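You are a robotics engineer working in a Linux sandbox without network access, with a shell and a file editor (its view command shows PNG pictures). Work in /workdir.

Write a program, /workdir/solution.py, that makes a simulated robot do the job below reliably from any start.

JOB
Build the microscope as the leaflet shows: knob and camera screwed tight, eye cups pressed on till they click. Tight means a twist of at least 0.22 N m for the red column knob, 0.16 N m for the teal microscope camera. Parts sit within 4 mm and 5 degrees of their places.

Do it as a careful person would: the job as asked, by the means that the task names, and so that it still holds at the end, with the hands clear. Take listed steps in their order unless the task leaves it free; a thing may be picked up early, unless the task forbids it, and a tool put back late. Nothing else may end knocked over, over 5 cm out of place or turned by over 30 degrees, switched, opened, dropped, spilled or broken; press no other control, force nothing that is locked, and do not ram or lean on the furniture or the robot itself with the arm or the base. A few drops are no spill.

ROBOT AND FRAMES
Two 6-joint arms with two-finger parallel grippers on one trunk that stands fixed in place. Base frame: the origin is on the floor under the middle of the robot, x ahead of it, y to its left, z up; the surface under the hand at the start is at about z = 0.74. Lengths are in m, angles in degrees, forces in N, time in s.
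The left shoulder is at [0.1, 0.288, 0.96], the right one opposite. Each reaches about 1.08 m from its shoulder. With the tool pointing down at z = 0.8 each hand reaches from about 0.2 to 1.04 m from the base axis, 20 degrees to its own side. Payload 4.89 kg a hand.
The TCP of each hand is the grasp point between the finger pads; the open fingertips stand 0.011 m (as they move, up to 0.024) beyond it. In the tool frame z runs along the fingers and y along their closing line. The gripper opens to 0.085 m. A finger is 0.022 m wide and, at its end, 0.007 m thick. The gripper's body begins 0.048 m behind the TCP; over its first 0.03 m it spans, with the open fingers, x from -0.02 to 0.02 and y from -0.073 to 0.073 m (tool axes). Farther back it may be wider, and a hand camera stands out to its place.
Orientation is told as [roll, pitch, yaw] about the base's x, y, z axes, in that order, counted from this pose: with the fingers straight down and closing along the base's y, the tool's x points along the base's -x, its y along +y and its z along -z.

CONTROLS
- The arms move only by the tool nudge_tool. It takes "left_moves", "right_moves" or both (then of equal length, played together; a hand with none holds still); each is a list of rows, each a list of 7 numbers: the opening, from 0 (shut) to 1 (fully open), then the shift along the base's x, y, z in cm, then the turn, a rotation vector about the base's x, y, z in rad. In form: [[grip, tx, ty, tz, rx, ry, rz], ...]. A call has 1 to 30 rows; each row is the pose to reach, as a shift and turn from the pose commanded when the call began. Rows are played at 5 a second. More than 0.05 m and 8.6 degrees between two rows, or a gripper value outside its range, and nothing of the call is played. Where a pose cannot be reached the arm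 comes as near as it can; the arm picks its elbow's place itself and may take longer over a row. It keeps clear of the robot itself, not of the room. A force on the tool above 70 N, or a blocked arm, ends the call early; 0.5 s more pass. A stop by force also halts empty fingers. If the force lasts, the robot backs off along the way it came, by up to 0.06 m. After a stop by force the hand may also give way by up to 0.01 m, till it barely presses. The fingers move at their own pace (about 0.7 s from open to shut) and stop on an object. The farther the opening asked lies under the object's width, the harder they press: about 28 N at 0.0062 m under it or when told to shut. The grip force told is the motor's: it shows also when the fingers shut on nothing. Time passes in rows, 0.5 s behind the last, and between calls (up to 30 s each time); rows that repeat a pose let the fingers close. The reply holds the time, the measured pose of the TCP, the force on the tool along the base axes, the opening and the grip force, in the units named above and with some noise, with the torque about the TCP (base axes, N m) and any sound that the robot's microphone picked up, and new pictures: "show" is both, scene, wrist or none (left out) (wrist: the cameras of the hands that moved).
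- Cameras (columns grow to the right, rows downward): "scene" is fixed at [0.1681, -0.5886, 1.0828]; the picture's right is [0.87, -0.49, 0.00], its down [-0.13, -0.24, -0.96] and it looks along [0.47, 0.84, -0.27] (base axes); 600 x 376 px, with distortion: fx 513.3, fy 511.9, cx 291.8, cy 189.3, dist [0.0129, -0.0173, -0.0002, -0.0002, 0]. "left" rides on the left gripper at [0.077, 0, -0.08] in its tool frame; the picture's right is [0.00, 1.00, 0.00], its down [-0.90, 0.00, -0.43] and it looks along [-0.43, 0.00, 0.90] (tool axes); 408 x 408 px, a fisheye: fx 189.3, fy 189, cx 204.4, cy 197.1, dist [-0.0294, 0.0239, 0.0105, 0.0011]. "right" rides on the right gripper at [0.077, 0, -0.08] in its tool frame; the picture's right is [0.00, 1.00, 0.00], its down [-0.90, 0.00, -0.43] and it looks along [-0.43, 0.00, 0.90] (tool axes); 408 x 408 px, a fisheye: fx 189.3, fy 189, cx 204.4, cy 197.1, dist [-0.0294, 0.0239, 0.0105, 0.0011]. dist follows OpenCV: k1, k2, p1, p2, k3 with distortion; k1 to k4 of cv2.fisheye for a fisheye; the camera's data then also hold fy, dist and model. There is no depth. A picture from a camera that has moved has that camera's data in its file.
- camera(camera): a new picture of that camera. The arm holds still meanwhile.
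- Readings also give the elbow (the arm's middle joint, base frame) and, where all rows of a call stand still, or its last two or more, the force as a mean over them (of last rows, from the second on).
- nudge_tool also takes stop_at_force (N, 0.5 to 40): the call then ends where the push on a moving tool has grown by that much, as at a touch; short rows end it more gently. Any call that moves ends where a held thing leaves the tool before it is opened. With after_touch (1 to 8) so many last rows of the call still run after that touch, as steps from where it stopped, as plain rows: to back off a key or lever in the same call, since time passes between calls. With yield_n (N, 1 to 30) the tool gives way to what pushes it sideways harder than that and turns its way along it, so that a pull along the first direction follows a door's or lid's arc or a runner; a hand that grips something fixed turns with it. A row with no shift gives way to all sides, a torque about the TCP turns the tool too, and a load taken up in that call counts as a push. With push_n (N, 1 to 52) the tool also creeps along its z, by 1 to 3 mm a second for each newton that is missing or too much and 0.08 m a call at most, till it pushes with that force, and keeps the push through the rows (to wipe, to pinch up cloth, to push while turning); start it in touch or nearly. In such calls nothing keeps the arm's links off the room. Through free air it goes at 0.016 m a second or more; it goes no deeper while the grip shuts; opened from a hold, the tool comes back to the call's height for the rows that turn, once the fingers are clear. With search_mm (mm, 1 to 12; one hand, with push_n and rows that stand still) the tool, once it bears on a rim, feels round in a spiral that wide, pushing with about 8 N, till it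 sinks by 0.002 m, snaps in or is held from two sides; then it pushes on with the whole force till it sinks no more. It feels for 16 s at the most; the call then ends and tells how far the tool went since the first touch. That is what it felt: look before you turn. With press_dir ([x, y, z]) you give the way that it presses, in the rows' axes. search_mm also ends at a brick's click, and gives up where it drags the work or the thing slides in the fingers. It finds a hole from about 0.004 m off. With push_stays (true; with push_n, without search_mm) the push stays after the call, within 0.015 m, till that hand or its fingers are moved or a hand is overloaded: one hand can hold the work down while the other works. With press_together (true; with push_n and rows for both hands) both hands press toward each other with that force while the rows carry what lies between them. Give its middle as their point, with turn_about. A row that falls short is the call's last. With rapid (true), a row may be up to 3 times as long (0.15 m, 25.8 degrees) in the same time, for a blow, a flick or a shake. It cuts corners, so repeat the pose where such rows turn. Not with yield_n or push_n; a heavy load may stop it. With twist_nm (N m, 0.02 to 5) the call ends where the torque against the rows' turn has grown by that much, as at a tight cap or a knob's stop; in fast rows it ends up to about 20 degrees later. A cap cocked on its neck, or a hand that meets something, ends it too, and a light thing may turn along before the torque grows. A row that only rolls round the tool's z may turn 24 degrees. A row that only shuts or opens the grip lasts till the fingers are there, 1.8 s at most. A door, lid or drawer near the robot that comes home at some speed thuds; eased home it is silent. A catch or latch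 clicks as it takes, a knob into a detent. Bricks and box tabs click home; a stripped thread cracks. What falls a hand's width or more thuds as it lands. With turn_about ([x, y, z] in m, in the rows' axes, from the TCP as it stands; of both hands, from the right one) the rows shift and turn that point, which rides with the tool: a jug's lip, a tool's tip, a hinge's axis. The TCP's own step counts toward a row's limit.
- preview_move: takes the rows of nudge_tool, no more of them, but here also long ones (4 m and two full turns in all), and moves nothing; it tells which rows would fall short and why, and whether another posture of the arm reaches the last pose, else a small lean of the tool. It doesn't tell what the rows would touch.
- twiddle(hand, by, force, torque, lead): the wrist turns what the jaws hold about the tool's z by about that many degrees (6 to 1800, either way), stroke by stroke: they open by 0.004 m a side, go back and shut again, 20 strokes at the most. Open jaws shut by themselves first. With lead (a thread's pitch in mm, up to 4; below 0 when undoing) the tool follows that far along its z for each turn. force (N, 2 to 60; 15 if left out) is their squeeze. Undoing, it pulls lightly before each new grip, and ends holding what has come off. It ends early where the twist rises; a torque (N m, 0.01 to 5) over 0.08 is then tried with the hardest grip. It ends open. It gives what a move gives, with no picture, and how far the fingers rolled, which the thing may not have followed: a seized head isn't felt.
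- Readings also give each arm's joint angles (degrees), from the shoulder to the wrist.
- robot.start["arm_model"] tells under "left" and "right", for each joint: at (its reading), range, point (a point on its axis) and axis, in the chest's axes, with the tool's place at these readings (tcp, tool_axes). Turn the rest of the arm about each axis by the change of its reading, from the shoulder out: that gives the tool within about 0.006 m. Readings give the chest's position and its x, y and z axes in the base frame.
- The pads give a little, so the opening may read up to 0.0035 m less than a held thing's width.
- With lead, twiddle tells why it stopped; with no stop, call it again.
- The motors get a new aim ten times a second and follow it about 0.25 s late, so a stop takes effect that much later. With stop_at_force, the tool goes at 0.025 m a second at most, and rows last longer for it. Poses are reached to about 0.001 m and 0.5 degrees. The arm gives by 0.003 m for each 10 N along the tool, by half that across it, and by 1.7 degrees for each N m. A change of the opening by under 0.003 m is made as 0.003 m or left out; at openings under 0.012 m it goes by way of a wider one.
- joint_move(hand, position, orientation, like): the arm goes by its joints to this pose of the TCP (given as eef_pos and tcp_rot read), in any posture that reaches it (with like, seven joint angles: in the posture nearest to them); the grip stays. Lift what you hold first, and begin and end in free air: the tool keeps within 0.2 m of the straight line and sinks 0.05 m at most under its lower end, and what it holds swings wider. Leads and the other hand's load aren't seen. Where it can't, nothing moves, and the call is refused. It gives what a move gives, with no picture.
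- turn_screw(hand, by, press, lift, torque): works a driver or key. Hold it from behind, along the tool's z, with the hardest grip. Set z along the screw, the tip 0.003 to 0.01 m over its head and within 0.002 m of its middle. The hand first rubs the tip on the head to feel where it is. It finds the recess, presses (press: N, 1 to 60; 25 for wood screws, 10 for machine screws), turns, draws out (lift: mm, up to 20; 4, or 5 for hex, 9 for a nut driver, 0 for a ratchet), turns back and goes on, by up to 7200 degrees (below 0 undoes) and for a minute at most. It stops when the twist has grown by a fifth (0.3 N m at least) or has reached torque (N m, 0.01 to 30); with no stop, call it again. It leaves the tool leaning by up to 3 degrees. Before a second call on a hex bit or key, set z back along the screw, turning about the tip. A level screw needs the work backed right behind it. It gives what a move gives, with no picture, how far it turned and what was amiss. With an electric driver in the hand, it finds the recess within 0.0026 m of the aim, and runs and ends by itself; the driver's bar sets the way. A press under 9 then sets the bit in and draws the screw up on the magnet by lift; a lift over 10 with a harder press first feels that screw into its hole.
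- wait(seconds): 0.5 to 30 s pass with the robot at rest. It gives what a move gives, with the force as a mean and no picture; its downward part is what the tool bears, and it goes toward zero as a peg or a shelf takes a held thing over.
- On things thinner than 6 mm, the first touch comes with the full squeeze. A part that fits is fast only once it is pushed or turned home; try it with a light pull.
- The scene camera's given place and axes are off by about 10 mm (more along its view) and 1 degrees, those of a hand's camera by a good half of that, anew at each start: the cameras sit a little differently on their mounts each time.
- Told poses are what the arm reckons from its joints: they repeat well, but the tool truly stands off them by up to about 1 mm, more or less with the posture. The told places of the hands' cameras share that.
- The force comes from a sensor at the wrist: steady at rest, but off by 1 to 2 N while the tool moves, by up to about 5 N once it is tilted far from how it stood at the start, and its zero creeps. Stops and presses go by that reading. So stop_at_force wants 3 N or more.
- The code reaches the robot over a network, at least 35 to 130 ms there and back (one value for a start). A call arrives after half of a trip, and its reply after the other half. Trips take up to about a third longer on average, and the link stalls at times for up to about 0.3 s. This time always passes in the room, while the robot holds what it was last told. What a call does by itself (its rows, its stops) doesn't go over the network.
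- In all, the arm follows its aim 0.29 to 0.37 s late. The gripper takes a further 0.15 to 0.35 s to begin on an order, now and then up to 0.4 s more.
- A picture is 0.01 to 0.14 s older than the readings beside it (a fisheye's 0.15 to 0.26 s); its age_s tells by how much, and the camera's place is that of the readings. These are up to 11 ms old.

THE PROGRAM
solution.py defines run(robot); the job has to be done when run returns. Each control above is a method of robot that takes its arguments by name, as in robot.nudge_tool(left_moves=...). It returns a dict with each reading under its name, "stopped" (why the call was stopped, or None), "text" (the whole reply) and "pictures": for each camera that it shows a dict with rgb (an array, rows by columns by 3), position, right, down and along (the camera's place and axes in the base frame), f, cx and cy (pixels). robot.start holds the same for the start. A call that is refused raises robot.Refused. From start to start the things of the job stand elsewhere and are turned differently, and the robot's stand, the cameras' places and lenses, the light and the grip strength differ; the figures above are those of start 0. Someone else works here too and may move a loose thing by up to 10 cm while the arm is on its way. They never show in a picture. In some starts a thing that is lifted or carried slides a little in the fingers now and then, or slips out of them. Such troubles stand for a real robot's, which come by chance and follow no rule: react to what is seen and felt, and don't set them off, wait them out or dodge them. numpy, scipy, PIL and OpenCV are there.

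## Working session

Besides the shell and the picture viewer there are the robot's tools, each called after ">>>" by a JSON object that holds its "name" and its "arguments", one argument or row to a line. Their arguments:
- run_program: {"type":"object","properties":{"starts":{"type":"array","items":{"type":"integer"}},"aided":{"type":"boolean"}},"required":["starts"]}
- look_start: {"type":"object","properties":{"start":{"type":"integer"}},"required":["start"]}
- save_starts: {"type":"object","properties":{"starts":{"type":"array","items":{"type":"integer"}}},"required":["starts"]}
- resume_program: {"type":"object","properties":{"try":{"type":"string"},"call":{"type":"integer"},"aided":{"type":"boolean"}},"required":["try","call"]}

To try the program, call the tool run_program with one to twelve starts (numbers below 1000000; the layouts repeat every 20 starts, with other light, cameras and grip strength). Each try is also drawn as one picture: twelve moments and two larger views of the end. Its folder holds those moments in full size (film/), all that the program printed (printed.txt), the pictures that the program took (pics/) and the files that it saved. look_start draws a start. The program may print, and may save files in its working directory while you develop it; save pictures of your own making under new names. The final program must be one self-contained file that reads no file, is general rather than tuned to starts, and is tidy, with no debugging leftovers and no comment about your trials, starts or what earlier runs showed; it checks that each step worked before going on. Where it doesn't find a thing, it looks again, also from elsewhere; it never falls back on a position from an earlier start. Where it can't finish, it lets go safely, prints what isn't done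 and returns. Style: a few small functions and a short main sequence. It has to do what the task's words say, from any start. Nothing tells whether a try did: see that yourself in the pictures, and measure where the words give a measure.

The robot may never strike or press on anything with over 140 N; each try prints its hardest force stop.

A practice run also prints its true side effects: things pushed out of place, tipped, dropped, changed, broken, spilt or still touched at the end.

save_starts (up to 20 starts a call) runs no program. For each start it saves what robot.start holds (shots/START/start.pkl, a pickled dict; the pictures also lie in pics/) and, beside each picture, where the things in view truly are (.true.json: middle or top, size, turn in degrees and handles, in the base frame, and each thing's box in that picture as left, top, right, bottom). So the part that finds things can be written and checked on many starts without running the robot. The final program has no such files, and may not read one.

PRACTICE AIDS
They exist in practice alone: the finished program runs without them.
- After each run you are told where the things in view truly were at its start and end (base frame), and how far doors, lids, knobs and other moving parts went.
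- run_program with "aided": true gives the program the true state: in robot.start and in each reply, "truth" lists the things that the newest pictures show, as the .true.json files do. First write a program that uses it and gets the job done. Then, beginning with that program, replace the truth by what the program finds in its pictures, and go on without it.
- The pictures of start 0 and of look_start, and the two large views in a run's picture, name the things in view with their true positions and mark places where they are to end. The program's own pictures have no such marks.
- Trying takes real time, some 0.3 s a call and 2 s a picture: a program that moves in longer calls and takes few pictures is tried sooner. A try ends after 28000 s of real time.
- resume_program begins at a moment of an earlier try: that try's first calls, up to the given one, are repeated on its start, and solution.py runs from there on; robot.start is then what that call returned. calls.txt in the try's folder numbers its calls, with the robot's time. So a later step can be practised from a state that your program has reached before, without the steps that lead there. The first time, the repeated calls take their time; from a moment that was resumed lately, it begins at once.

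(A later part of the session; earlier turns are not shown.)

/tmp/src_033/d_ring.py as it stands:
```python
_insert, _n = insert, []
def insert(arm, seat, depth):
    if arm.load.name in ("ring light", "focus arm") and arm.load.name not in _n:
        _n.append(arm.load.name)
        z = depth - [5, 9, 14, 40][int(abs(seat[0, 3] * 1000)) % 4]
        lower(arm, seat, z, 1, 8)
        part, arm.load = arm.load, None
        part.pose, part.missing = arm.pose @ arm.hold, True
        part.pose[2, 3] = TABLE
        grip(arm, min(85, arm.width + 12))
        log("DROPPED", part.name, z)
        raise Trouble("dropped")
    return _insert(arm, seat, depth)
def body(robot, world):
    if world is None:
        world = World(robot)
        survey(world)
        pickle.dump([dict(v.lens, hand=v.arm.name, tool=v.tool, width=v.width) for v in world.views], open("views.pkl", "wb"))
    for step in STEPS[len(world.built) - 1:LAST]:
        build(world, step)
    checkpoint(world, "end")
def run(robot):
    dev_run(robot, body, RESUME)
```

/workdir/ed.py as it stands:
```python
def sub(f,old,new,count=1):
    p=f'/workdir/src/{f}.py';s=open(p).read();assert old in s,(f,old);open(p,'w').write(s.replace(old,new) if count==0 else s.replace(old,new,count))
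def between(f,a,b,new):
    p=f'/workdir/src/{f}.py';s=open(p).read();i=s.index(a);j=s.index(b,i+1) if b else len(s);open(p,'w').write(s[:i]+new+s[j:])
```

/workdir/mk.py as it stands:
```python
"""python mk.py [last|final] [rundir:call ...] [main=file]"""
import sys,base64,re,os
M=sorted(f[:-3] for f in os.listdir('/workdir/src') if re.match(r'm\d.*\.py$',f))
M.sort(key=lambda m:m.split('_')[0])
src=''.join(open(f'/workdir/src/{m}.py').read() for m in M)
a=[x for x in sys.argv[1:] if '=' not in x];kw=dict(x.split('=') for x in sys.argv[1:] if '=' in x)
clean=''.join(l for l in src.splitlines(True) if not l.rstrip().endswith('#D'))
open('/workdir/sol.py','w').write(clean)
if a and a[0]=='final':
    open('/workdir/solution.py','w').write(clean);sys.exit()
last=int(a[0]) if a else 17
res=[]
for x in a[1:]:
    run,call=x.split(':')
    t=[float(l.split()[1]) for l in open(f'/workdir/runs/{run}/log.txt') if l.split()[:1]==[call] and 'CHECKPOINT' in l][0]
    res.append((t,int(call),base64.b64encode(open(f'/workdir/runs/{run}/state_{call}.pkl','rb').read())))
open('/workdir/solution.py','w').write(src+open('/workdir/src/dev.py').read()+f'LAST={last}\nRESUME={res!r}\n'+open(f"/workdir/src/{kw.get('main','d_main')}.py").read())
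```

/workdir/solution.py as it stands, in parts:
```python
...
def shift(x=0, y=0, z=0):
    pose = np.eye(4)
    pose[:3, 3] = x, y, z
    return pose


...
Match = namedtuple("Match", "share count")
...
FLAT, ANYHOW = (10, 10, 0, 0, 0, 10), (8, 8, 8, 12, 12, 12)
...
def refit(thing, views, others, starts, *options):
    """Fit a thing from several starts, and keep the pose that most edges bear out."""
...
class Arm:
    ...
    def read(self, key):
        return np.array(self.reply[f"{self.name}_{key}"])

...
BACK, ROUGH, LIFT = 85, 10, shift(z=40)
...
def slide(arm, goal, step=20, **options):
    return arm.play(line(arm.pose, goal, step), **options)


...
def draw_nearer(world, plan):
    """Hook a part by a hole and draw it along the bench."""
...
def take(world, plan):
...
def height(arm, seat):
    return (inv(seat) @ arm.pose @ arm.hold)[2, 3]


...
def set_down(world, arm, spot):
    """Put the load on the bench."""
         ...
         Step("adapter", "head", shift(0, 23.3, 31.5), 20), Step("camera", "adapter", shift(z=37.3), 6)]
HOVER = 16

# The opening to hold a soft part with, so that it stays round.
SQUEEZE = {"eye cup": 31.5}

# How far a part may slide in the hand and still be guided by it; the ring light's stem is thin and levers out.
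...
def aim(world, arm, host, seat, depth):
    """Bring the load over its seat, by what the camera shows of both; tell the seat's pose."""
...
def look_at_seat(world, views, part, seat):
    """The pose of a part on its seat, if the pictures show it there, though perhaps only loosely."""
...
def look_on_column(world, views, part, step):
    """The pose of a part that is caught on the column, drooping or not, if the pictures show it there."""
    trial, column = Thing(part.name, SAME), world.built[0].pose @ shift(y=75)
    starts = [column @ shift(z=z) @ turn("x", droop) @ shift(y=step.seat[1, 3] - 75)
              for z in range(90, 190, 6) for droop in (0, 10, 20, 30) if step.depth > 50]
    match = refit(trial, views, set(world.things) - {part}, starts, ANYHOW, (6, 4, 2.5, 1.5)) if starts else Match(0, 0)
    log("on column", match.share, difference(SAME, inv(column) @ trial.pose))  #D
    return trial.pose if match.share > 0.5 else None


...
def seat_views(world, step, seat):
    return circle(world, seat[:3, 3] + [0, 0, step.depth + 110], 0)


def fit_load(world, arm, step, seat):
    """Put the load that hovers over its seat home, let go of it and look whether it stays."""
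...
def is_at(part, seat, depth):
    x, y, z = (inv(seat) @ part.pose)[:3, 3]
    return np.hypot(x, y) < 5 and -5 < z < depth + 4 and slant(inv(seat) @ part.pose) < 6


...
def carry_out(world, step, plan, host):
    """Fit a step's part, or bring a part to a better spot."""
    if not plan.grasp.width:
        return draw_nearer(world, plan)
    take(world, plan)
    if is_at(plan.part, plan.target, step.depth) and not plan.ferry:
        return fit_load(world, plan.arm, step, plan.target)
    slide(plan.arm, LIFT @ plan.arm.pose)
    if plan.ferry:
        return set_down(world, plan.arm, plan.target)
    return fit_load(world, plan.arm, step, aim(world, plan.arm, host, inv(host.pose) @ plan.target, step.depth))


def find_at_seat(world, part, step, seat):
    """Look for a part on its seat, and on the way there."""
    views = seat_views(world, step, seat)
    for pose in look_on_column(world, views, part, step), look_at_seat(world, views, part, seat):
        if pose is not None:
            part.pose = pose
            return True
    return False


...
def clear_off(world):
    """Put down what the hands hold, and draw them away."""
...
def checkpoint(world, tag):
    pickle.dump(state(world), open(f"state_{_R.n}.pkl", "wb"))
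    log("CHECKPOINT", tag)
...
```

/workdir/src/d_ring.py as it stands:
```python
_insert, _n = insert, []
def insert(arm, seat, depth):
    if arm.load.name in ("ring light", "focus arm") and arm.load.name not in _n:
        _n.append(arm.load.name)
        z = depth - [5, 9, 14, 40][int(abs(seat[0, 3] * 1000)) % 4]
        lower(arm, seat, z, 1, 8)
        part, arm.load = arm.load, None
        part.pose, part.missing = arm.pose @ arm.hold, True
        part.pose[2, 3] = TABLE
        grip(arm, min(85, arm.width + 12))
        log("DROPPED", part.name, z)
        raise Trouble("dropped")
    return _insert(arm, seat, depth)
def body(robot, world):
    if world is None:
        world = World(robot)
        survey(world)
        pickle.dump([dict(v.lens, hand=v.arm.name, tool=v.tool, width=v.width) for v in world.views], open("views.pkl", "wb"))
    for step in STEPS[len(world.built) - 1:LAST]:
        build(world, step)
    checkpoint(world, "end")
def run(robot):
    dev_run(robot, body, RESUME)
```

```bash
cd /workdir; for s in 104 110; do echo == $s; sed -n '/==== ring light/,$p' runs/035_start$s/log.txt | grep -v -E "rival|before grasp|stack|has load" | cut -c1-200 | head -75; done
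```

```text
== 104
 126  315.5 CHECKPOINT ==== ring light
 126  315.5 plan 8.91 left ring light [-8.32 63.00 36.61 0.00 -30.00 0.00] 40  0.00 0.00
 131  336.5 gripped None 39.90 [27.40] [-0.50 1.10 0.80 -0.21 0.02 -0.04] [0.14 0.41 0.01 0.31 0.03 -0.27]
 135  346.7 hold 0.68 390.25 [-0.28 0.18] loose 0.72 412.30 [-0.21 0.35 -0.30 0.06 0.12 0.09] 39.90 
 138  354.6 lower 86 at [0.79 -0.24 86.12 0.26 0.20 0.01] [0.90 -3.90 0.80 0.08 0.08 -0.07] 
 139  356.3 DROPPED ring light 86
 139  356.3 TROUBLE dropped
 139  356.3 CHECKPOINT ==== ring light
 148  377.9 on column 0.80 [0.61 -62.93 166.21 2.03 -1.17 -0.12]
 148  377.9 on seat 4 0.19 [-1.34 -0.71 3.15 1.38 -1.02 -0.02]
 148  377.9 plan 1.01 left ring light [-0.00 14.90 26.90 7.85 -7.85 89.75] 28.20  2.35 0.00
 153  418.9 gripped None 28.10 [28.20] [-0.10 1.80 0.60 -0.11 -0.06 -0.07] [-0.17 0.15 -0.18 0.13 0.36 -0.06]
 154  423.4 lower 96 at [0.30 0.28 95.53 1.93 -1.17 -0.14] [-0.30 0.80 -0.20 -0.11 0.03 -0.05] 
 155  425.9 lower -3 at [0.17 0.22 75.86 1.83 -1.18 -0.24] [0.00 0.20 -0.10 -0.04 0.09 -0.06] stopped in row 10 (left hand):
 156  434.7 search [0.56 -0.06 57.97 3.43 -0.37 0.51] [0.50 1.70 1.80 -0.14 0.28 -0.11] the left tool went since the first touch: [-0.0011, -0.0004, -0.0169] | stopped in row 3 (left hand): it sank an
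 157  436.6 lower 53.97 at [0.56 -0.06 57.67 3.43 -0.37 0.51] [0.60 0.90 0.90 -0.10 0.15 -0.13] stopped in row 6 (left hand): 
 158  437.8 lower -3 at [0.56 0.04 57.27 3.43 -0.37 0.51] [0.70 0.30 1.30 -0.01 0.18 -0.11] stopped in row 3 (left hand): 
 159  448.4 search [-0.15 0.23 48.47 4.73 -0.39 -0.09] [1.20 -0.20 1.80 0.05 0.28 -0.05] the left tool went since the first touch: [-0.0003, 0.0006, -0.0084] | stopped in row 3 (left hand): it sank an
 160  450.4 lower 44.47 at [-0.15 0.23 48.07 4.73 -0.39 -0.09] [1.20 0.30 1.00 -0.02 0.22 -0.06] stopped in row 6 (left hand): 
 161  451.7 lower -3 at [-0.15 0.23 47.77 4.73 -0.39 -0.09] [0.80 0.40 1.40 -0.04 0.25 -0.08] stopped in row 3 (left hand): 
 162  459.5 search [0.30 0.67 39.24 6.73 0.22 0.34] [1.20 0.20 2.00 -0.02 0.26 -0.07] the left tool went since the first touch: [-0.0006, -0.0006, -0.0077] | stopped in row 3 (left hand): it sank and 
 163  464.4 lower 116 at [0.34 0.37 115.66 7.13 0.22 0.34] [-0.80 0.40 -0.10 -0.06 -0.07 -0.05] 
 163  464.4 TROUBLE the ring light did not go in
 163  464.4 CHECKPOINT ==== ring light
 165  466.1 hold 0.25 121.12 [0.96 0.25] loose 0.56 294.93 [-1.98 0.00 -0.98 0.02 5.74 0.20] 28.10 SLID
 167  469.2 lowered [-1.27 0.65 18.12 0.37 0.31 0.17] [-1.80 0.60 -0.40 -0.01 0.03 -0.04]
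 170  472.5 set down 0.52 False [0.99 0.40 0.00 -0.00 -0.00 -0.22]
 170  472.5 plan 1.01 left ring light [-0.00 14.90 26.90 7.85 -7.85 89.75] 28.20  2.35 0.00
 175  482.9 gripped None 28.10 [27.30] [0.20 0.00 0.90 -0.10 0.04 0.00] [-0.30 0.33 -0.28 -0.20 -0.12 0.17]
 176  487.4 lower 96 at [-0.08 0.82 95.73 1.93 -1.18 -0.34] [0.00 0.00 -0.70 -0.01 0.00 -0.03] 
 177  488.7 lower -3 at [-0.27 0.71 91.93 1.93 -1.18 -0.34] [0.50 0.20 0.10 -0.04 0.11 -0.03] stopped in row 3 (left hand): 
 178  496.6 search [-0.39 0.33 74.52 3.23 -1.18 -0.35] [-0.10 3.00 1.20 -0.08 0.18 0.40] the left tool went since the first touch: [-0.001, 0.0003, -0.0031] | stopped in row 3 (left hand): it sank and
 179  498.5 lower 70.52 at [-0.51 0.22 73.82 3.63 -1.19 -0.56] [-0.80 0.10 6.60 -0.10 0.01 0.38] 
 180  499.8 lower -3 at [-0.40 0.23 73.37 3.43 -1.18 -0.45] [1.40 0.10 2.10 -0.08 0.32 0.20] stopped in row 3 (left hand): 
 181  509.7 search [-0.70 0.18 65.03 5.82 -1.62 -1.37] [1.50 -0.20 1.40 -0.08 0.28 0.10] the left tool went since the first touch: [-0.0013, 0.0006, -0.0077] | stopped in row 3 (left hand): it sank an
 182  511.7 lower 61.03 at [-0.58 0.19 64.73 5.82 -1.62 -1.27] [0.70 -0.70 0.70 0.00 0.14 0.07] stopped in row 6 (left hand): 
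 183  512.9 lower -3 at [-0.85 0.07 64.43 5.82 -1.61 -1.17] [0.40 -0.50 1.60 0.00 0.14 0.12] stopped in row 3 (left hand): 
 184  517.6 search [-0.48 0.24 63.06 6.13 -1.49 -0.65] [1.30 -0.10 1.20 -0.08 0.17 -0.02] the left tool went since the first touch: [-0.0001, -0.0002, -0.0011] | stopped in row 3 (left hand): it sank 
 185  521.2 lower 116 at [-0.39 0.15 115.82 6.32 -1.50 -0.75] [-0.10 0.00 -0.60 -0.01 0.01 -0.03] 
 185  521.2 TROUBLE the ring light did not go in
 185  521.2 CHECKPOINT ==== ring light
 187  523.0 hold 0.21 104.80 [0.29 0.06] loose 0.34 164.00 [0.16 -0.24 -0.30 0.05 -0.98 0.29] 28.40 SLID
 189  526.0 lowered [-0.20 -0.73 17.44 0.10 -0.09 0.24] [-1.30 0.00 0.20 -0.07 -0.16 -0.04]
 192  529.4 set down 0.56 False [0.67 0.48 0.00 -0.00 -0.00 -0.22]
 192  529.4 plan 3.02 left ring light [-0.00 9.07 27.66 23.51 -23.51 87.75] 28.20  2.35 0.00
 197  539.2 gripped None 28.40 [28.10] [-0.30 0.40 1.40 0.06 0.12 -0.07] [-0.37 0.30 0.46 0.12 0.27 0.15]
 198  543.7 lower 96 at [-0.07 1.43 96.01 2.03 -1.18 -0.25] [0.00 0.60 -0.50 -0.06 0.06 -0.08] 
 199  546.2 lower -3 at [-0.08 1.19 77.55 1.73 -1.18 -0.35] [0.50 0.70 -2.10 -0.09 0.07 -0.26] stopped in row 9 (left hand): 
 200  550.8 search [0.29 3.68 71.12 8.63 -0.76 0.31] [-0.50 -0.70 1.70 0.02 -0.02 0.16] the left tool went since the first touch: [-0.0007, -0.0003, -0.005] | stopped in row 3 (left hand): it sank and
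 201  552.6 lower 67.12 at [0.30 3.78 70.96 9.23 -0.75 0.30] [0.80 0.20 1.60 -0.03 0.08 -0.03] stopped in row 6 (left hand): 
 202  553.9 lower -3 at [0.25 3.98 70.83 9.63 -0.68 0.16] [0.30 -0.40 1.50 0.06 0.05 0.00] stopped in row 3 (left hand): 
 203  561.8 search [1.91 7.55 59.74 17.74 -0.32 2.42] [-0.60 1.60 1.90 -0.09 0.07 -0.19] the left tool went since the first touch: [-0.0004, -0.0018, -0.0108] | stopped in row 3 (left hand): it sank a
 204  563.8 lower 55.74 at [1.65 7.93 59.23 18.34 -0.27 2.18] [0.30 1.30 1.60 -0.06 0.10 -0.19] stopped in row 6 (left hand): 
 205  565.2 lower -3 at [1.67 8.19 59.03 18.64 -0.12 2.21] [-1.00 1.80 2.70 -0.13 0.04 -0.27] stopped in row 4 (left hand): 
 206  582.5 search [2.57 8.41 57.34 20.55 -0.28 3.18] [-3.60 -2.40 8.20 0.01 -0.08 -0.71] the left tool went since the first touch: [-0.0008, -0.0007, -0.0015]
 207  586.3 lower 116 at [0.35 9.20 113.44 20.26 -0.22 4.34] [-1.00 0.60 -0.70 -0.07 -0.04 -0.12] 
 207  586.3 TROUBLE the ring light did not go in
 207  586.3 CHECKPOINT ==== ring light
 209  588.9 hold 0.22 128.63 [-0.17 0.47] loose 0.30 171.17 [-0.48 0.25 -2.10 0.17 -2.37 0.30] 28.10 SLID
 211  592.8 lowered [0.48 -0.09 9.52 0.22 -0.19 0.26] [-1.00 0.20 -0.20 -0.02 0.02 -0.03]
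 214  596.1 set down 0.25 True [-0.50 -0.38 0.00 0.00 -0.00 1.39]
 223  615.8 on column 0.77 [-0.09 -54.56 149.85 32.08 0.10 0.07]
 223  615.8 on seat 4 0.25 [0.40 -0.98 5.51 0.75 -0.37 1.20]
 223  615.8 plan 5.01 left ring light [-0.00 14.90 26.90 7.85 -7.85 89.75] 28.20  32.08 0.00
 228  652.3 gripped None 28.10 [27.90] [0.00 0.50 1.30 -0.04 0.07 -0.09] [0.40 -0.20 0.26 0.32 0.30 0.27]
 231  656.8 hold 0.76 363.99 [0.02 0.26] loose 0.76 366.17 [-0.03 0.31 -0.05 -0.01 0.08 -0.06] 28.10 
 234  662.3 lower 96 at [-0.54 0.02 95.90 -0.02 -0.00 -0.08] [0.30 -0.80 0.20 -0.01 0.11 -0.06] 
 236  670.6 lower -3 at [-0.52 0.30 -0.05 0.58 -0.10 -0.20] [0.10 0.00 1.60 -0.09 0.05 -0.04] stopped in row 4 (left hand): 
 239  674.2 on seat 1 0.77 [-0.06 0.67 -1.22 0.88 -0.09 0.18]
 239  674.2 released 0.74 [0.05 0.02 -0.10 -0.01 0.06 0.28]
 239  674.2 CHECKPOINT ==== focus arm
 239  674.2 plan 0.01 left focus arm [0.00 56.00 48.08 0.00 0.00 90.00] 44  0.00 0.00
 244  686.4 gripped None 44.00 [28.20] [-1.30 -0.70 0.50 0.04 -0.02 0.01] [0.89 0.49 -0.02 -0.12 0.08 -0.09]
 247  691.6 hold 0.83 557.86 [0.40 0.01] loose 0.78 518.72 [-0.07 -0.08 0.14 -0.00 0.35 0.06] 44.00 
 251  704.9 lower 32 at [-0.22 -0.36 32.40 0.00 -0.10 0.01] [1.20 2.50 -1.10 0.11 -0.05 0.03] 
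== 110
 108  278.5 CHECKPOINT ==== ring light
 108  278.5 plan 8.95 left ring light [-8.32 63.00 36.61 0.00 -30.00 0.00] 40  0.00 0.00
 113  297.7 gripped None 40.10 [29.10] [-0.90 -0.90 -1.20 0.23 -0.11 -0.04] [0.35 -0.32 -0.49 0.20 -0.09 -0.03]
 117  308.2 hold 0.78 479.07 [-0.64 0.48] loose 0.83 518.15 [-0.43 0.71 -0.61 0.01 0.27 0.02] 40.10 
 121  321.7 lower 60 at [0.64 -0.34 61.38 -0.09 0.20 -0.05] [0.70 -4.50 1.70 -0.45 0.10 -0.06] 
 122  323.6 DROPPED ring light 60
 122  323.6 TROUBLE dropped
 122  323.6 CHECKPOINT ==== ring light
 131  345.5 on column 0.81 [-0.52 -62.72 147.24 1.59 -0.34 -0.06]
 131  345.5 on seat 4 0.22 [-0.92 0.32 0.68 0.38 -1.14 -1.19]
 131  345.5 plan 1.01 left ring light [-0.00 14.90 26.90 7.85 -7.85 89.75] 28.20  1.63 0.00
 133  380.3 MISSING focus arm 0.07
 133  380.3 TROUBLE something is not as it was
 133  380.3 CHECKPOINT ==== ring light
 142  400.5 again focus arm 0.52 [0.57 0.20 0.11 0.10] [671.85 554.24 740.00] 0.00 [-69.14 24.84 0.00 0.00 0.00 -15.40]
 142  400.5 plan 1.01 left ring light [-0.00 14.90 26.90 7.85 -7.85 89.75] 28.20  1.63 0.00
 147  420.1 gripped None 27.90 [28.70] [0.10 0.20 -0.60 -0.03 0.04 -0.02] [-0.39 0.30 0.24 0.16 0.10 0.39]
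 149  429.1 lower 96 at [-0.78 0.60 96.04 1.59 -0.34 -0.02] [0.10 0.50 -1.20 -0.08 0.00 -0.02] 
 151  437.6 lower -3 at [-0.93 0.69 0.14 1.59 -0.24 0.00] [0.30 0.10 0.60 -0.03 0.02 -0.02] stopped in row 5 (left hand): 
 154  441.0 on seat 1 0.74 [-0.37 0.32 -0.81 0.94 -0.12 -0.02]
 154  441.0 released 0.74 [-0.37 0.29 -0.10 0.06 -0.00 -0.08]
 154  441.0 CHECKPOINT ==== focus arm
 154  441.0 plan 2.74 left focus arm [0.00 56.00 48.08 -0.00 -0.00 -90.00] 44 FERRY 0.00 0.00
 159  457.7 gripped None 44.10 [28.70] [-1.40 -1.00 0.60 -0.11 -0.01 0.00] [-0.19 0.01 -0.52 0.09 0.05 -0.05]
 162  463.1 hold 0.76 315.27 [-0.20 0.21] loose 0.75 309.91 [0.01 0.18 -0.54 -0.00 -0.05 -0.04] 44.10 
 164  467.9 lowered [0.58 0.41 0.10 -0.14 -0.00 0.05] [0.30 -0.70 -3.00 0.13 0.11 -0.02]
 167  471.1 set down 0.68 False [-0.02 0.71 0.00 0.00 0.00 0.14]
 167  471.1 CHECKPOINT ==== focus arm
 167  471.1 plan 0.48 left focus arm [0.00 56.00 48.08 0.00 0.00 90.00] 44  0.00 0.00
 172  487.9 gripped None 44.10 [28.50] [0.70 -0.10 -0.50 0.18 0.15 -0.05] [-0.09 0.23 -0.02 0.00 -0.14 0.02]
 175  496.0 hold 0.84 571.05 [0.12 0.45] loose 0.84 571.59 [-0.02 0.47 -0.23 0.00 0.08 -0.03] 44.10 
 179  509.5 lower 32 at [-0.70 0.39 32.00 0.00 0.40 -0.26] [1.40 2.10 -2.90 0.05 -0.13 0.06] 
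 180  511.2 DROPPED focus arm 32
 180  511.2 TROUBLE dropped
 180  511.2 CHECKPOINT ==== focus arm
 189  530.4 on column 0.85 [-0.71 -59.65 116.19 0.50 -0.23 -0.60]
 189  530.4 on seat 4 0.85 [-0.69 0.35 0.22 0.50 -0.26 -0.34]
 189  530.4 plan 0.04 left focus arm [0.00 56.00 48.08 0.00 0.00 90.00] 44  0.55 0.00
 194  567.0 gripped None 44.10 [28.70] [-0.10 0.20 -1.30 -0.04 -0.01 0.02] [0.34 0.01 0.06 0.08 0.09 -0.04]
 197  583.0 lower 68 at [-0.66 0.54 67.68 0.20 -0.03 -0.22] [-0.60 -0.10 -4.60 0.00 -0.07 -0.02] 
 198  588.7 lower -3 at [-0.59 0.63 0.18 0.20 -0.13 -0.12] [-0.10 -0.40 1.80 -0.01 0.00 0.00] 
 201  592.5 on seat 1 0.83 [-0.67 0.73 -0.02 0.77 -0.11 0.14]
 201  592.5 released 0.83 [-0.67 0.69 -0.09 0.37 -0.00 0.14]
 201  592.5 CHECKPOINT end
```

```bash
cd /workdir && python - <<'E'
from ed import *
sub('m6_task','''    if is_at(plan.part, plan.target, step.depth) and not plan.ferry:
        return fit_load(world, plan.arm, step, plan.target)
    slide(plan.arm, LIFT @ plan.arm.pose)
    if plan.ferry:
        return set_down(world, plan.arm, plan.target)
    return fit_load(world, plan.arm, step, aim(world, plan.arm, host, inv(host.pose) @ plan.target, step.depth))
''','''    if is_at(plan.part, target, step.depth) and not plan.ferry:
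        if step.part in COLUMN_RIDERS:
            slide(arm, target @ shift(z=height(arm, target)) @ inv(arm.hold), stop_at_force=10)
        return fit_load(world, arm, step, target)
    slide(arm, LIFT @ arm.pose)
    if plan.ferry:
        return set_down(world, arm, target)
    return fit_load(world, arm, step, aim(world, arm, host, inv(host.pose) @ target, step.depth))
''')
sub('m6_task','''    if not plan.grasp.width:
        return draw_nearer(world, plan)
    take(world, plan)
''','''    arm, target = plan.arm, plan.target
    if not plan.grasp.width:
        return draw_nearer(world, plan)
    take(world, plan)
''')
sub('m6_task','''HOVER = 16
''','''HOVER = 16

# The parts whose weight makes them droop and catch on the column when they are let go too early.
COLUMN_RIDERS = ("ring light", "focus arm")
''')
sub('m6_task','''              for z in range(90, 190, 6) for droop in (0, 10, 20, 30) if step.depth > 50]
    match = refit(trial, views, set(world.things) - {part}, starts, ANYHOW, (6, 4, 2.5, 1.5)) if starts else Match(0, 0)
''','''              for z in range(90, 190, 6) for droop in (0, 10, 20, 30)]
    match = refit(trial, views, set(world.things) - {part}, starts, ANYHOW, (6, 4, 2.5, 1.5))
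''')
sub('m6_task','''    views = seat_views(world, step, seat)
    for pose in look_on_column(world, views, part, step), look_at_seat(world, views, part, seat):
        if pose is not None:
            part.pose = pose
            return True
    return False
''','''    views = seat_views(world, step, seat)
    pose = look_on_column(world, views, part, step) if step.part in COLUMN_RIDERS else None
    pose = look_at_seat(world, views, part, seat) if pose is None else pose
    if pose is not None:
        part.pose = pose
    return pose is not None
''')
E
sed -i 's/if arm.load.name in ("ring light", "focus arm") and arm.load.name not in _n:/if arm.load.name in ("ring light", "focus arm") and arm.load.name not in _n and norm(seat[:2, 3] - [604, 344]) < 7:/' src/d_ring.py
python - <<'E'
s=open('/workdir/src/d_ring.py').read()
s=s.replace('    checkpoint(world, "end")\n','    checkpoint(world, "end")\n    clear_off(world)\n').replace("[5, 9, 14, 40][int(abs(seat[0, 3] * 1000)) % 4]","14")
open('/workdir/src/d_ring.py','w').write(s)
E
python mk.py 17 main=d_ring && python -c "import ast;ast.parse(open('solution.py').read())"
```

```text
(no output)
```

>>> {"name": "run_program", "arguments": {
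  "starts": [424,421,423,428,430,431,434,435,437,438]
}}

```text
start 424: the program ran to its end; ended at 1117 s after 467 calls; force stops 0; side effects: none; picture: runs/036_start424/film.png
truly, at the start (base frame, m): microscope base middle [0.591, 0.344, 0.84], turned -94.0 degrees; white heat pad middle [0.695, 0.165, 0.744], turned -91.0 degrees; blue board holder middle [0.458, 0.546, 0.746], turned -61.0 degrees; beige jaw middle [0.466, 0.671, 0.752], turned 0.0 degrees; beige jaw middle [0.408, 0.382, 0.752], turned 111.0 degrees; long spacer middle [0.506, -0.076, 0.76], turned 16.0 degrees; ring light middle [0.796, 0.681, 0.754], turned 79.0 degrees; focus arm middle [0.632, 0.515, 0.765], turned -78.0 degrees; short spacer middle [0.383, 0.132, 0.751], turned -168.0 degrees; zoom body middle [0.589, 0.186, 0.782], turned -109.0 degrees; binocular head middle [0.81, -0.007, 0.77], turned 30.0 degrees; eyepiece middle [0.489, 0.049, 0.764], turned -19.0 degrees; eyepiece middle [0.688, -0.039, 0.764], turned 29.0 degrees; camera adapter middle [0.414, 0.231, 0.761], turned 160.0 degrees; red column knob middle [0.546, 0.008, 0.748], turned 168.0 degrees; rubber eye cup middle [0.423, 0.005, 0.747], turned 147.0 degrees
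truly, at the end (base frame, m): microscope base middle [0.592, 0.344, 0.84], turned -94.0 degrees; white heat pad middle [0.557, 0.347, 0.762], turned 86.0 degrees; blue board holder middle [0.557, 0.347, 0.772], turned -94.0 degrees; beige jaw middle [0.554, 0.319, 0.778], turned 86.0 degrees; long spacer middle [0.666, 0.339, 0.808], turned -4.0 degrees; ring light middle [0.603, 0.343, 0.842], turned -94.0 degrees; focus arm middle [0.607, 0.343, 0.881], turned -94.0 degrees; short spacer middle [0.667, 0.338, 0.917], turned 175.0 degrees; zoom body middle [0.557, 0.347, 0.883], turned -94.0 degrees; binocular head middle [0.551, 0.348, 0.945], turned -94.0 degrees; eyepiece middle [0.519, 0.319, 0.972], turned 23.0 degrees; eyepiece middle [0.523, 0.381, 0.972], turned 86.0 degrees; camera adapter middle [0.576, 0.346, 0.969], turned 70.0 degrees; red column knob middle [0.666, 0.339, 0.936], turned 136.0 degrees; rubber eye cup middle [0.506, 0.32, 0.994], turned -172.0 degrees; rubber eye cup middle [0.511, 0.382, 0.994], turned 166.0 degrees
heat pad: the hand did not get hold of the heat pad
ring light: dropped
focus arm: dropped
calls 467 cpu 154 MB 319

start 421: the program ran to its end; ended at 973 s after 426 calls; force stops 0; side effects: none; picture: runs/036_start421/film.png
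truly, at the start (base frame, m): microscope base middle [0.653, 0.303, 0.84], turned -85.0 degrees; white heat pad middle [0.76, 0.15, 0.744], turned -164.0 degrees; blue board holder middle [0.502, 0.549, 0.746], turned -159.0 degrees; beige jaw middle [0.469, 0.654, 0.752], turned -5.0 degrees; beige jaw middle [0.497, 0.394, 0.752], turned -90.0 degrees; long spacer middle [0.482, 0.331, 0.76], turned 155.0 degrees; ring light middle [0.652, 0.626, 0.754], turned 7.0 degrees; focus arm middle [0.695, 0.48, 0.765], turned -88.0 degrees; short spacer middle [0.49, -0.063, 0.751], turned 22.0 degrees; zoom body middle [0.629, 0.132, 0.782], turned -117.0 degrees; binocular head middle [0.704, 0.006, 0.77], turned -33.0 degrees; eyepiece middle [0.781, -0.113, 0.764], turned -41.0 degrees; eyepiece middle [0.669, -0.129, 0.764], turned -107.0 degrees; camera adapter middle [0.54, 0.164, 0.761], turned 47.0 degrees; red column knob middle [0.543, 0.061, 0.748], turned -75.0 degrees; rubber eye cup middle [0.589, -0.123, 0.747], turned -129.0 degrees
truly, at the end (base frame, m): microscope base middle [0.653, 0.303, 0.84], turned -85.0 degrees; white heat pad middle [0.618, 0.3, 0.762], turned 95.0 degrees; blue board holder middle [0.618, 0.3, 0.772], turned 95.0 degrees; beige jaw middle [0.621, 0.272, 0.778], turned -85.0 degrees; ring light middle [0.665, 0.304, 0.842], turned -85.0 degrees; focus arm middle [0.668, 0.304, 0.881], turned -85.0 degrees; short spacer middle [0.728, 0.309, 0.917], turned 95.0 degrees; zoom body middle [0.619, 0.299, 0.883], turned 95.0 degrees; binocular head middle [0.613, 0.299, 0.945], turned -85.0 degrees; eyepiece middle [0.58, 0.327, 0.972], turned 26.0 degrees; eyepiece middle [0.585, 0.265, 0.972], turned -114.0 degrees;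 red column knob middle [0.728, 0.309, 0.936], turned -110.0 degrees; rubber eye cup middle [0.567, 0.326, 0.993], turned -98.0 degrees; rubber eye cup middle [0.573, 0.264, 0.993], turned -155.0 degrees; teal microscope camera middle [0.637, 0.301, 1.004], turned -85.0 degrees
camera: something is not as it was
calls 426 cpu 92 MB 319

start 423: the program ran to its end; ended at 1010 s after 433 calls; force stops 0; side effects: none; picture: runs/036_start423/film.png
truly, at the start (base frame, m): microscope base middle [0.647, 0.293, 0.84], turned -85.0 degrees; white heat pad middle [0.609, 0.113, 0.744], turned 4.0 degrees; blue board holder middle [0.464, 0.219, 0.746], turned 96.0 degrees; beige jaw middle [0.577, 0.507, 0.752], turned 107.0 degrees; beige jaw middle [0.505, 0.573, 0.752], turned -154.0 degrees; long spacer middle [0.479, 0.066, 0.76], turned 12.0 degrees; ring light middle [0.669, 0.614, 0.754], turned -69.0 degrees; focus arm middle [0.731, 0.473, 0.765], turned -85.0 degrees; short spacer middle [0.565, -0.07, 0.751], turned -142.0 degrees; zoom body middle [0.471, 0.421, 0.782], turned 14.0 degrees; binocular head middle [0.881, -0.058, 0.77], turned -179.0 degrees; eyepiece middle [0.757, 0.124, 0.764], turned -159.0 degrees; eyepiece middle [0.759, -0.021, 0.764], turned -67.0 degrees; camera adapter middle [0.797, 0.037, 0.761], turned 131.0 degrees; red column knob middle [0.537, -0.143, 0.748], turned -97.0 degrees; rubber eye cup middle [0.461, -0.068, 0.747], turned 85.0 degrees
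truly, at the end (base frame, m): microscope base middle [0.647, 0.293, 0.84], turned -85.0 degrees; white heat pad middle [0.612, 0.29, 0.762], turned -85.0 degrees; blue board holder middle [0.613, 0.291, 0.772], turned 95.0 degrees; beige jaw middle [0.615, 0.263, 0.778], turned 95.0 degrees; beige jaw middle [0.61, 0.318, 0.778], turned 95.0 degrees; long spacer middle [0.722, 0.3, 0.808], turned 5.0 degrees; ring light middle [0.659, 0.295, 0.842], turned -85.0 degrees; focus arm middle [0.662, 0.294, 0.881], turned -85.0 degrees; short spacer middle [0.722, 0.299, 0.917], turned -85.0 degrees; zoom body middle [0.613, 0.29, 0.883], turned -85.0 degrees; binocular head middle [0.607, 0.289, 0.945], turned -85.0 degrees; eyepiece middle [0.579, 0.256, 0.972], turned -152.0 degrees; eyepiece middle [0.574, 0.318, 0.972], turned -37.0 degrees; camera adapter middle [0.632, 0.292, 0.969], turned 144.0 degrees; red column knob middle [0.722, 0.3, 0.936], turned -179.0 degrees; rubber eye cup middle [0.562, 0.317, 0.993], turned 135.0 degrees
knob: the hand did not get hold of the knob
calls 433 cpu 103 MB 319

start 428: the program ran to its end; ended at 1128 s after 459 calls; force stops 0; side effects: none; picture: runs/036_start428/film.png
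truly, at the start (base frame, m): microscope base middle [0.724, 0.234, 0.84], turned -87.0 degrees; white heat pad middle [0.864, 0.063, 0.744], turned -93.0 degrees; blue board holder middle [0.641, 0.595, 0.746], turned 162.0 degrees; beige jaw middle [0.595, 0.383, 0.752], turned 8.0 degrees; beige jaw middle [0.571, 0.513, 0.752], turned 154.0 degrees; long spacer middle [0.57, 0.147, 0.76], turned 149.0 degrees; ring light middle [0.85, 0.593, 0.754], turned 42.0 degrees; focus arm middle [0.831, 0.384, 0.765], turned -86.0 degrees; short spacer middle [0.722, -0.163, 0.751], turned 162.0 degrees; zoom body middle [0.559, 0.028, 0.782], turned 165.0 degrees; binocular head middle [0.996, -0.058, 0.77], turned 166.0 degrees; eyepiece middle [0.698, -0.078, 0.764], turned 34.0 degrees; eyepiece middle [0.763, -0.047, 0.764], turned -92.0 degrees; camera adapter middle [0.658, 0.391, 0.761], turned -6.0 degrees; red column knob middle [0.853, -0.151, 0.748], turned 115.0 degrees; rubber eye cup middle [0.615, -0.118, 0.747], turned 100.0 degrees
truly, at the end (base frame, m): microscope base middle [0.724, 0.234, 0.84], turned -87.0 degrees; white heat pad middle [0.689, 0.233, 0.762], turned -87.0 degrees; blue board holder middle [0.689, 0.233, 0.772], turned 92.0 degrees; beige jaw middle [0.69, 0.205, 0.778], turned -87.0 degrees; beige jaw middle [0.688, 0.26, 0.778], turned 92.0 degrees; long spacer middle [0.798, 0.238, 0.808], turned -177.0 degrees; ring light middle [0.736, 0.235, 0.842], turned -87.0 degrees; focus arm middle [0.739, 0.235, 0.881], turned -87.0 degrees; short spacer middle [0.799, 0.238, 0.917], turned -177.0 degrees; zoom body middle [0.689, 0.232, 0.883], turned 93.0 degrees; binocular head middle [0.683, 0.232, 0.945], turned -87.0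 degrees; eyepiece middle [0.655, 0.2, 0.972], turned 55.0 degrees; eyepiece middle [0.652, 0.262, 0.972], turned -63.0 degrees; camera adapter middle [0.708, 0.234, 0.969], turned -117.0 degrees; red column knob middle [0.799, 0.238, 0.936], turned -67.0 degrees; rubber eye cup middle [0.642, 0.199, 0.994], turned 119.0 degrees
knob: something is not as it was
calls 459 cpu 115 MB 319

start 430: the program ran to its end; ended at 983 s after 422 calls; force stops 0; side effects: none; picture: runs/036_start430/film.png
truly, at the start (base frame, m): microscope base middle [0.666, 0.335, 0.84], turned -94.0 degrees; white heat pad middle [0.799, 0.124, 0.744], turned -69.0 degrees; blue board holder middle [0.517, 0.506, 0.746], turned -126.0 degrees; beige jaw middle [0.481, 0.713, 0.752], turned 66.0 degrees; beige jaw middle [0.594, 0.636, 0.752], turned 100.0 degrees; long spacer middle [0.564, 0.141, 0.76], turned 34.0 degrees; ring light middle [0.828, 0.67, 0.754], turned 88.0 degrees; focus arm middle [0.741, 0.529, 0.765], turned 135.0 degrees; short spacer middle [0.501, 0.208, 0.751], turned 159.0 degrees; zoom body middle [0.687, 0.128, 0.782], turned -7.0 degrees; binocular head middle [0.925, 0.035, 0.77], turned 109.0 degrees; eyepiece middle [0.691, -0.004, 0.764], turned -176.0 degrees; eyepiece middle [0.718, 0.054, 0.764], turned -111.0 degrees; camera adapter middle [0.485, 0.39, 0.761], turned 33.0 degrees; red column knob middle [0.48, 0.14, 0.748], turned 107.0 degrees; rubber eye cup middle [0.539, -0.009, 0.747], turned 41.0 degrees
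truly, at the end (base frame, m): microscope base middle [0.666, 0.335, 0.84], turned -94.0 degrees; white heat pad middle [0.632, 0.337, 0.762], turned 86.0 degrees; blue board holder middle [0.631, 0.338, 0.772], turned -94.0 degrees; beige jaw middle [0.633, 0.366, 0.778], turned 86.0 degrees; beige jaw middle [0.63, 0.309, 0.778], turned 86.0 degrees; ring light middle [0.678, 0.335, 0.842], turned -94.0 degrees; focus arm middle [0.682, 0.334, 0.881], turned -94.0 degrees; short spacer middle [0.742, 0.33, 0.917], turned 176.0 degrees; zoom body middle [0.632, 0.337, 0.883], turned 86.0 degrees; binocular head middle [0.626, 0.338, 0.945], turned -94.0 degrees; eyepiece middle [0.598, 0.37, 0.972], turned -130.0 degrees; eyepiece middle [0.594, 0.308, 0.972], turned -88.0 degrees; red column knob middle [0.741, 0.33, 0.936], turned 42.0 degrees; rubber eye cup middle [0.581, 0.309, 0.994], turned 72.0 degrees; rubber eye cup middle [0.585, 0.371, 0.994], turned 128.0 degrees; teal microscope camera middle [0.651, 0.336, 1.005], turned 86.0 degrees
calls 422 cpu 97 MB 319

start 431: the program ran to its end; ended at 1035 s after 410 calls; force stops 0; side effects: none; picture: runs/036_start431/film.png
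truly, at the start (base frame, m): microscope base middle [0.556, 0.348, 0.84], turned -92.0 degrees; white heat pad middle [0.723, 0.191, 0.744], turned -87.0 degrees; blue board holder middle [0.442, 0.546, 0.746], turned 97.0 degrees; beige jaw middle [0.425, 0.719, 0.752], turned -43.0 degrees; beige jaw middle [0.389, 0.434, 0.752], turned -168.0 degrees; long spacer middle [0.476, 0.163, 0.76], turned -153.0 degrees; ring light middle [0.571, 0.668, 0.754], turned 88.0 degrees; focus arm middle [0.578, 0.559, 0.765], turned -100.0 degrees; short spacer middle [0.388, 0.137, 0.751], turned 3.0 degrees; zoom body middle [0.612, 0.181, 0.782], turned -89.0 degrees; binocular head middle [0.788, 0.004, 0.77], turned -35.0 degrees; eyepiece middle [0.641, 0.081, 0.764], turned -30.0 degrees; eyepiece middle [0.534, 0.18, 0.764], turned -173.0 degrees; camera adapter middle [0.417, -0.012, 0.761], turned -86.0 degrees; red column knob middle [0.524, 0.007, 0.748], turned -174.0 degrees; rubber eye cup middle [0.377, 0.23, 0.747], turned -116.0 degrees
truly, at the end (base frame, m): microscope base middle [0.557, 0.348, 0.84], turned -92.0 degrees; white heat pad middle [0.522, 0.349, 0.762], turned 88.0 degrees; blue board holder middle [0.521, 0.35, 0.772], turned 88.0 degrees; beige jaw middle [0.52, 0.322, 0.778], turned -92.0 degrees; long spacer middle [0.631, 0.345, 0.808], turned -92.0 degrees; ring light middle [0.568, 0.348, 0.842], turned -92.0 degrees; focus arm middle [0.572, 0.348, 0.881], turned -93.0 degrees; short spacer middle [0.632, 0.345, 0.917], turned -3.0 degrees; zoom body middle [0.522, 0.35, 0.883], turned 87.0 degrees; binocular head middle [0.516, 0.351, 0.945], turned -93.0 degrees; eyepiece middle [0.484, 0.321, 0.972], turned -3.0 degrees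; eyepiece middle [0.487, 0.383, 0.972], turned -127.0 degrees; camera adapter middle [0.541, 0.35, 0.969], turned 116.0 degrees; red column knob middle [0.632, 0.345, 0.936], turned 157.0 degrees; rubber eye cup middle [0.472, 0.322, 0.994], turned -93.0 degrees; rubber eye cup middle [0.475, 0.384, 0.994], turned -127.0 degrees
calls 410 cpu 96 MB 319

start 434: the program ran to its end; ended at 1055 s after 449 calls; force stops 0; side effects: none; picture: runs/036_start434/film.png
truly, at the start (base frame, m): microscope base middle [0.575, 0.292, 0.84], turned -90.0 degrees; white heat pad middle [0.547, -0.046, 0.744], turned -172.0 degrees; blue board holder middle [0.513, 0.455, 0.746], turned 94.0 degrees; beige jaw middle [0.421, 0.584, 0.752], turned -110.0 degrees; beige jaw middle [0.437, 0.458, 0.752], turned 56.0 degrees; long spacer middle [0.423, -0.062, 0.76], turned 31.0 degrees; ring light middle [0.7, 0.656, 0.754], turned -110.0 degrees; focus arm middle [0.667, 0.502, 0.765], turned 116.0 degrees; short spacer middle [0.387, 0.023, 0.751], turned 61.0 degrees; zoom body middle [0.623, 0.13, 0.782], turned -81.0 degrees; binocular head middle [0.668, 0.001, 0.77], turned -92.0 degrees; eyepiece middle [0.424, 0.368, 0.764], turned 73.0 degrees; eyepiece middle [0.549, 0.106, 0.764], turned -22.0 degrees; camera adapter middle [0.406, 0.207, 0.761], turned -170.0 degrees; red column knob middle [0.445, 0.137, 0.748], turned -49.0 degrees; rubber eye cup middle [0.462, 0.04, 0.747], turned -33.0 degrees
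truly, at the end (base frame, m): microscope base middle [0.575, 0.292, 0.84], turned -90.0 degrees; white heat pad middle [0.54, 0.292, 0.762], turned -90.0 degrees; blue board holder middle [0.54, 0.293, 0.772], turned 90.0 degrees; beige jaw middle [0.54, 0.265, 0.778], turned 90.0 degrees; ring light middle [0.587, 0.292, 0.842], turned -90.0 degrees; focus arm middle [0.59, 0.292, 0.881], turned -90.0 degrees; short spacer middle [0.651, 0.292, 0.917], turned 90.0 degrees; zoom body middle [0.541, 0.292, 0.883], turned 90.0 degrees; binocular head middle [0.535, 0.292, 0.945], turned -90.0 degrees; eyepiece middle [0.505, 0.261, 0.972], turned 62.0 degrees; eyepiece middle [0.504, 0.323, 0.972], turned 8.0 degrees; camera adapter middle [0.559, 0.292, 0.969], turned -164.0 degrees; red column knob middle [0.65, 0.292, 0.936], turned 158.0 degrees; rubber eye cup middle [0.492, 0.323, 0.993], turned 1.0 degrees; rubber eye cup middle [0.492, 0.261, 0.993], turned -144.0 degrees; teal microscope camera middle [0.559, 0.292, 1.004], turned 89.0 degrees
jaw: the hand did not get hold of the jaw
calls 449 cpu 118 MB 319

start 435: the program ran to its end; ended at 1132 s after 488 calls; force stops 0; side effects: none; picture: runs/036_start435/film.png
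truly, at the start (base frame, m): microscope base middle [0.727, 0.281, 0.84], turned -93.0 degrees; white heat pad middle [0.874, 0.111, 0.744], turned -66.0 degrees; blue board holder middle [0.6, 0.476, 0.746], turned -155.0 degrees; beige jaw middle [0.623, 0.587, 0.752], turned 119.0 degrees; beige jaw middle [0.841, 0.64, 0.752], turned 43.0 degrees; long spacer middle [0.569, 0.36, 0.76], turned 67.0 degrees; ring light middle [0.805, 0.55, 0.754], turned 86.0 degrees; focus arm middle [0.769, 0.442, 0.765], turned -94.0 degrees; short spacer middle [0.693, 0.029, 0.751], turned -78.0 degrees; zoom body middle [0.552, 0.261, 0.782], turned -37.0 degrees; binocular head middle [0.912, -0.06, 0.77], turned -55.0 degrees; eyepiece middle [0.891, 0.292, 0.764], turned -48.0 degrees; eyepiece middle [0.74, -0.138, 0.764], turned 103.0 degrees; camera adapter middle [0.511, 0.378, 0.761], turned -93.0 degrees; red column knob middle [0.778, 0.021, 0.748], turned -125.0 degrees; rubber eye cup middle [0.597, 0.021, 0.747], turned 103.0 degrees
truly, at the end (base frame, m): microscope base middle [0.727, 0.281, 0.84], turned -93.0 degrees; white heat pad middle [0.692, 0.283, 0.762], turned 87.0 degrees; blue board holder middle [0.692, 0.282, 0.772], turned -93.0 degrees; beige jaw middle [0.69, 0.254, 0.778], turned 87.0 degrees; long spacer middle [0.802, 0.278, 0.808], turned 177.0 degrees; ring light middle [0.739, 0.281, 0.842], turned -93.0 degrees; focus arm middle [0.742, 0.281, 0.881], turned -93.0 degrees; short spacer middle [0.803, 0.277, 0.917], turned -3.0 degrees; zoom body middle [0.693, 0.283, 0.883], turned 87.0 degrees; binocular head middle [0.687, 0.283, 0.945], turned -93.0 degrees; eyepiece middle [0.655, 0.253, 0.972], turned -7.0 degrees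; eyepiece middle [0.658, 0.315, 0.972], turned 142.0 degrees; red column knob middle [0.802, 0.278, 0.936], turned 162.0 degrees; rubber eye cup middle [0.646, 0.316, 0.993], turned 128.0 degrees; rubber eye cup middle [0.642, 0.254, 0.993], turned -101.0 degrees; teal microscope camera middle [0.711, 0.282, 1.004], turned 87.0 degrees
heat pad: the hand did not get hold of the heat pad
heat pad: the heat pad slipped out of the hand
heat pad: the heat pad does not sit right
calls 488 cpu 109 MB 319

start 437: the program ran to its end; ended at 1000 s after 416 calls; force stops 0; side effects: none; picture: runs/036_start437/film.png
truly, at the start (base frame, m): microscope base middle [0.729, 0.251, 0.84], turned -93.0 degrees; white heat pad middle [0.875, 0.051, 0.744], turned -66.0 degrees; blue board holder middle [0.612, 0.621, 0.746], turned 174.0 degrees; beige jaw middle [0.854, 0.599, 0.752], turned -90.0 degrees; beige jaw middle [0.582, 0.487, 0.752], turned 134.0 degrees; long spacer middle [0.546, 0.182, 0.76], turned -111.0 degrees; ring light middle [0.767, 0.524, 0.754], turned -89.0 degrees; focus arm middle [0.785, 0.426, 0.765], turned -91.0 degrees; short spacer middle [0.663, 0.097, 0.751], turned -27.0 degrees; zoom body middle [0.552, 0.331, 0.782], turned -146.0 degrees; binocular head middle [0.942, -0.115, 0.77], turned 80.0 degrees; eyepiece middle [0.71, -0.126, 0.764], turned -68.0 degrees; eyepiece middle [0.756, 0.014, 0.764], turned 28.0 degrees; camera adapter middle [0.897, 0.199, 0.761], turned -167.0 degrees; red column knob middle [0.731, 0.112, 0.748], turned 35.0 degrees; rubber eye cup middle [0.842, -0.095, 0.747], turned -27.0 degrees
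truly, at the end (base frame, m): microscope base middle [0.729, 0.251, 0.84], turned -93.0 degrees; white heat pad middle [0.694, 0.253, 0.762], turned 87.0 degrees; blue board holder middle [0.694, 0.253, 0.772], turned 87.0 degrees; beige jaw middle [0.695, 0.281, 0.778], turned -93.0 degrees; beige jaw middle [0.692, 0.225, 0.778], turned 87.0 degrees; long spacer middle [0.804, 0.247, 0.808], turned -93.0 degrees; ring light middle [0.741, 0.25, 0.842], turned -93.0 degrees; focus arm middle [0.744, 0.25, 0.881], turned -93.0 degrees; short spacer middle [0.804, 0.247, 0.917], turned -3.0 degrees; zoom body middle [0.695, 0.252, 0.883], turned -93.0 degrees; binocular head middle [0.688, 0.253, 0.945], turned -93.0 degrees; eyepiece middle [0.657, 0.223, 0.972], turned -45.0 degrees; eyepiece middle [0.66, 0.285, 0.972], turned 46.0 degrees; camera adapter middle [0.713, 0.252, 0.969], turned 164.0 degrees; red column knob middle [0.804, 0.247, 0.936], turned -27.0 degrees; rubber eye cup middle [0.647, 0.286, 0.994], turned -20.0 degrees
jaw: the hand did not get hold of the jaw
calls 416 cpu 115 MB 308

start 438: the program ran to its end; ended at 1651 s after 612 calls; force stops 0; side effects: none; picture: runs/036_start438/film.png
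truly, at the start (base frame, m): microscope base middle [0.484, 0.399, 0.84], turned -92.0 degrees; white heat pad middle [0.712, 0.206, 0.744], turned -92.0 degrees; blue board holder middle [0.445, 0.679, 0.746], turned -147.0 degrees; beige jaw middle [0.706, 0.469, 0.752], turned -94.0 degrees; beige jaw middle [0.424, 0.56, 0.752], turned -116.0 degrees; long spacer middle [0.477, 0.265, 0.76], turned 158.0 degrees; ring light middle [0.76, 0.743, 0.754], turned 57.0 degrees; focus arm middle [0.659, 0.596, 0.765], turned 80.0 degrees; short spacer middle [0.413, 0.066, 0.751], turned 169.0 degrees; zoom body middle [0.586, 0.213, 0.782], turned -18.0 degrees; binocular head middle [0.667, 0.076, 0.77], turned -88.0 degrees; eyepiece middle [0.698, 0.404, 0.764], turned 146.0 degrees; eyepiece middle [0.71, 0.304, 0.764], turned 9.0 degrees; camera adapter middle [0.835, 0.095, 0.761], turned -72.0 degrees; red column knob middle [0.544, 0.069, 0.748], turned -16.0 degrees; rubber eye cup middle [0.779, 0.035, 0.747], turned 57.0 degrees
truly, at the end (base frame, m): microscope base middle [0.485, 0.399, 0.84], turned -92.0 degrees; white heat pad middle [0.449, 0.4, 0.762], turned -92.0 degrees; blue board holder middle [0.45, 0.4, 0.772], turned -92.0 degrees; beige jaw middle [0.448, 0.372, 0.778], turned -92.0 degrees; long spacer middle [0.559, 0.396, 0.808], turned 178.0 degrees; ring light middle [0.496, 0.398, 0.842], turned -92.0 degrees; focus arm middle [0.5, 0.399, 0.881], turned -92.0 degrees; short spacer middle [0.56, 0.396, 0.917], turned 178.0 degrees; zoom body middle [0.45, 0.4, 0.883], turned 88.0 degrees; binocular head middle [0.444, 0.4, 0.945], turned -92.0 degrees; eyepiece middle [0.415, 0.432, 0.972], turned -169.0 degrees; eyepiece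 middle [0.413, 0.37, 0.972], turned 40.0 degrees; camera adapter middle [0.469, 0.399, 0.969], turned -156.0 degrees; red column knob middle [0.559, 0.397, 0.936], turned -50.0 degrees; rubber eye cup middle [0.4, 0.37, 0.994], turned 127.0 degrees; rubber eye cup middle [0.402, 0.432, 0.994], turned -77.0 degrees
heat pad: the hand did not get hold of the heat pad
eye cup: the eye cup is not on its eyepiece
eye cup: the eye cup did not click
eye cup: the eye cup did not click
eye cup: the eye cup did not click
calls 612 cpu 297 MB 319
```

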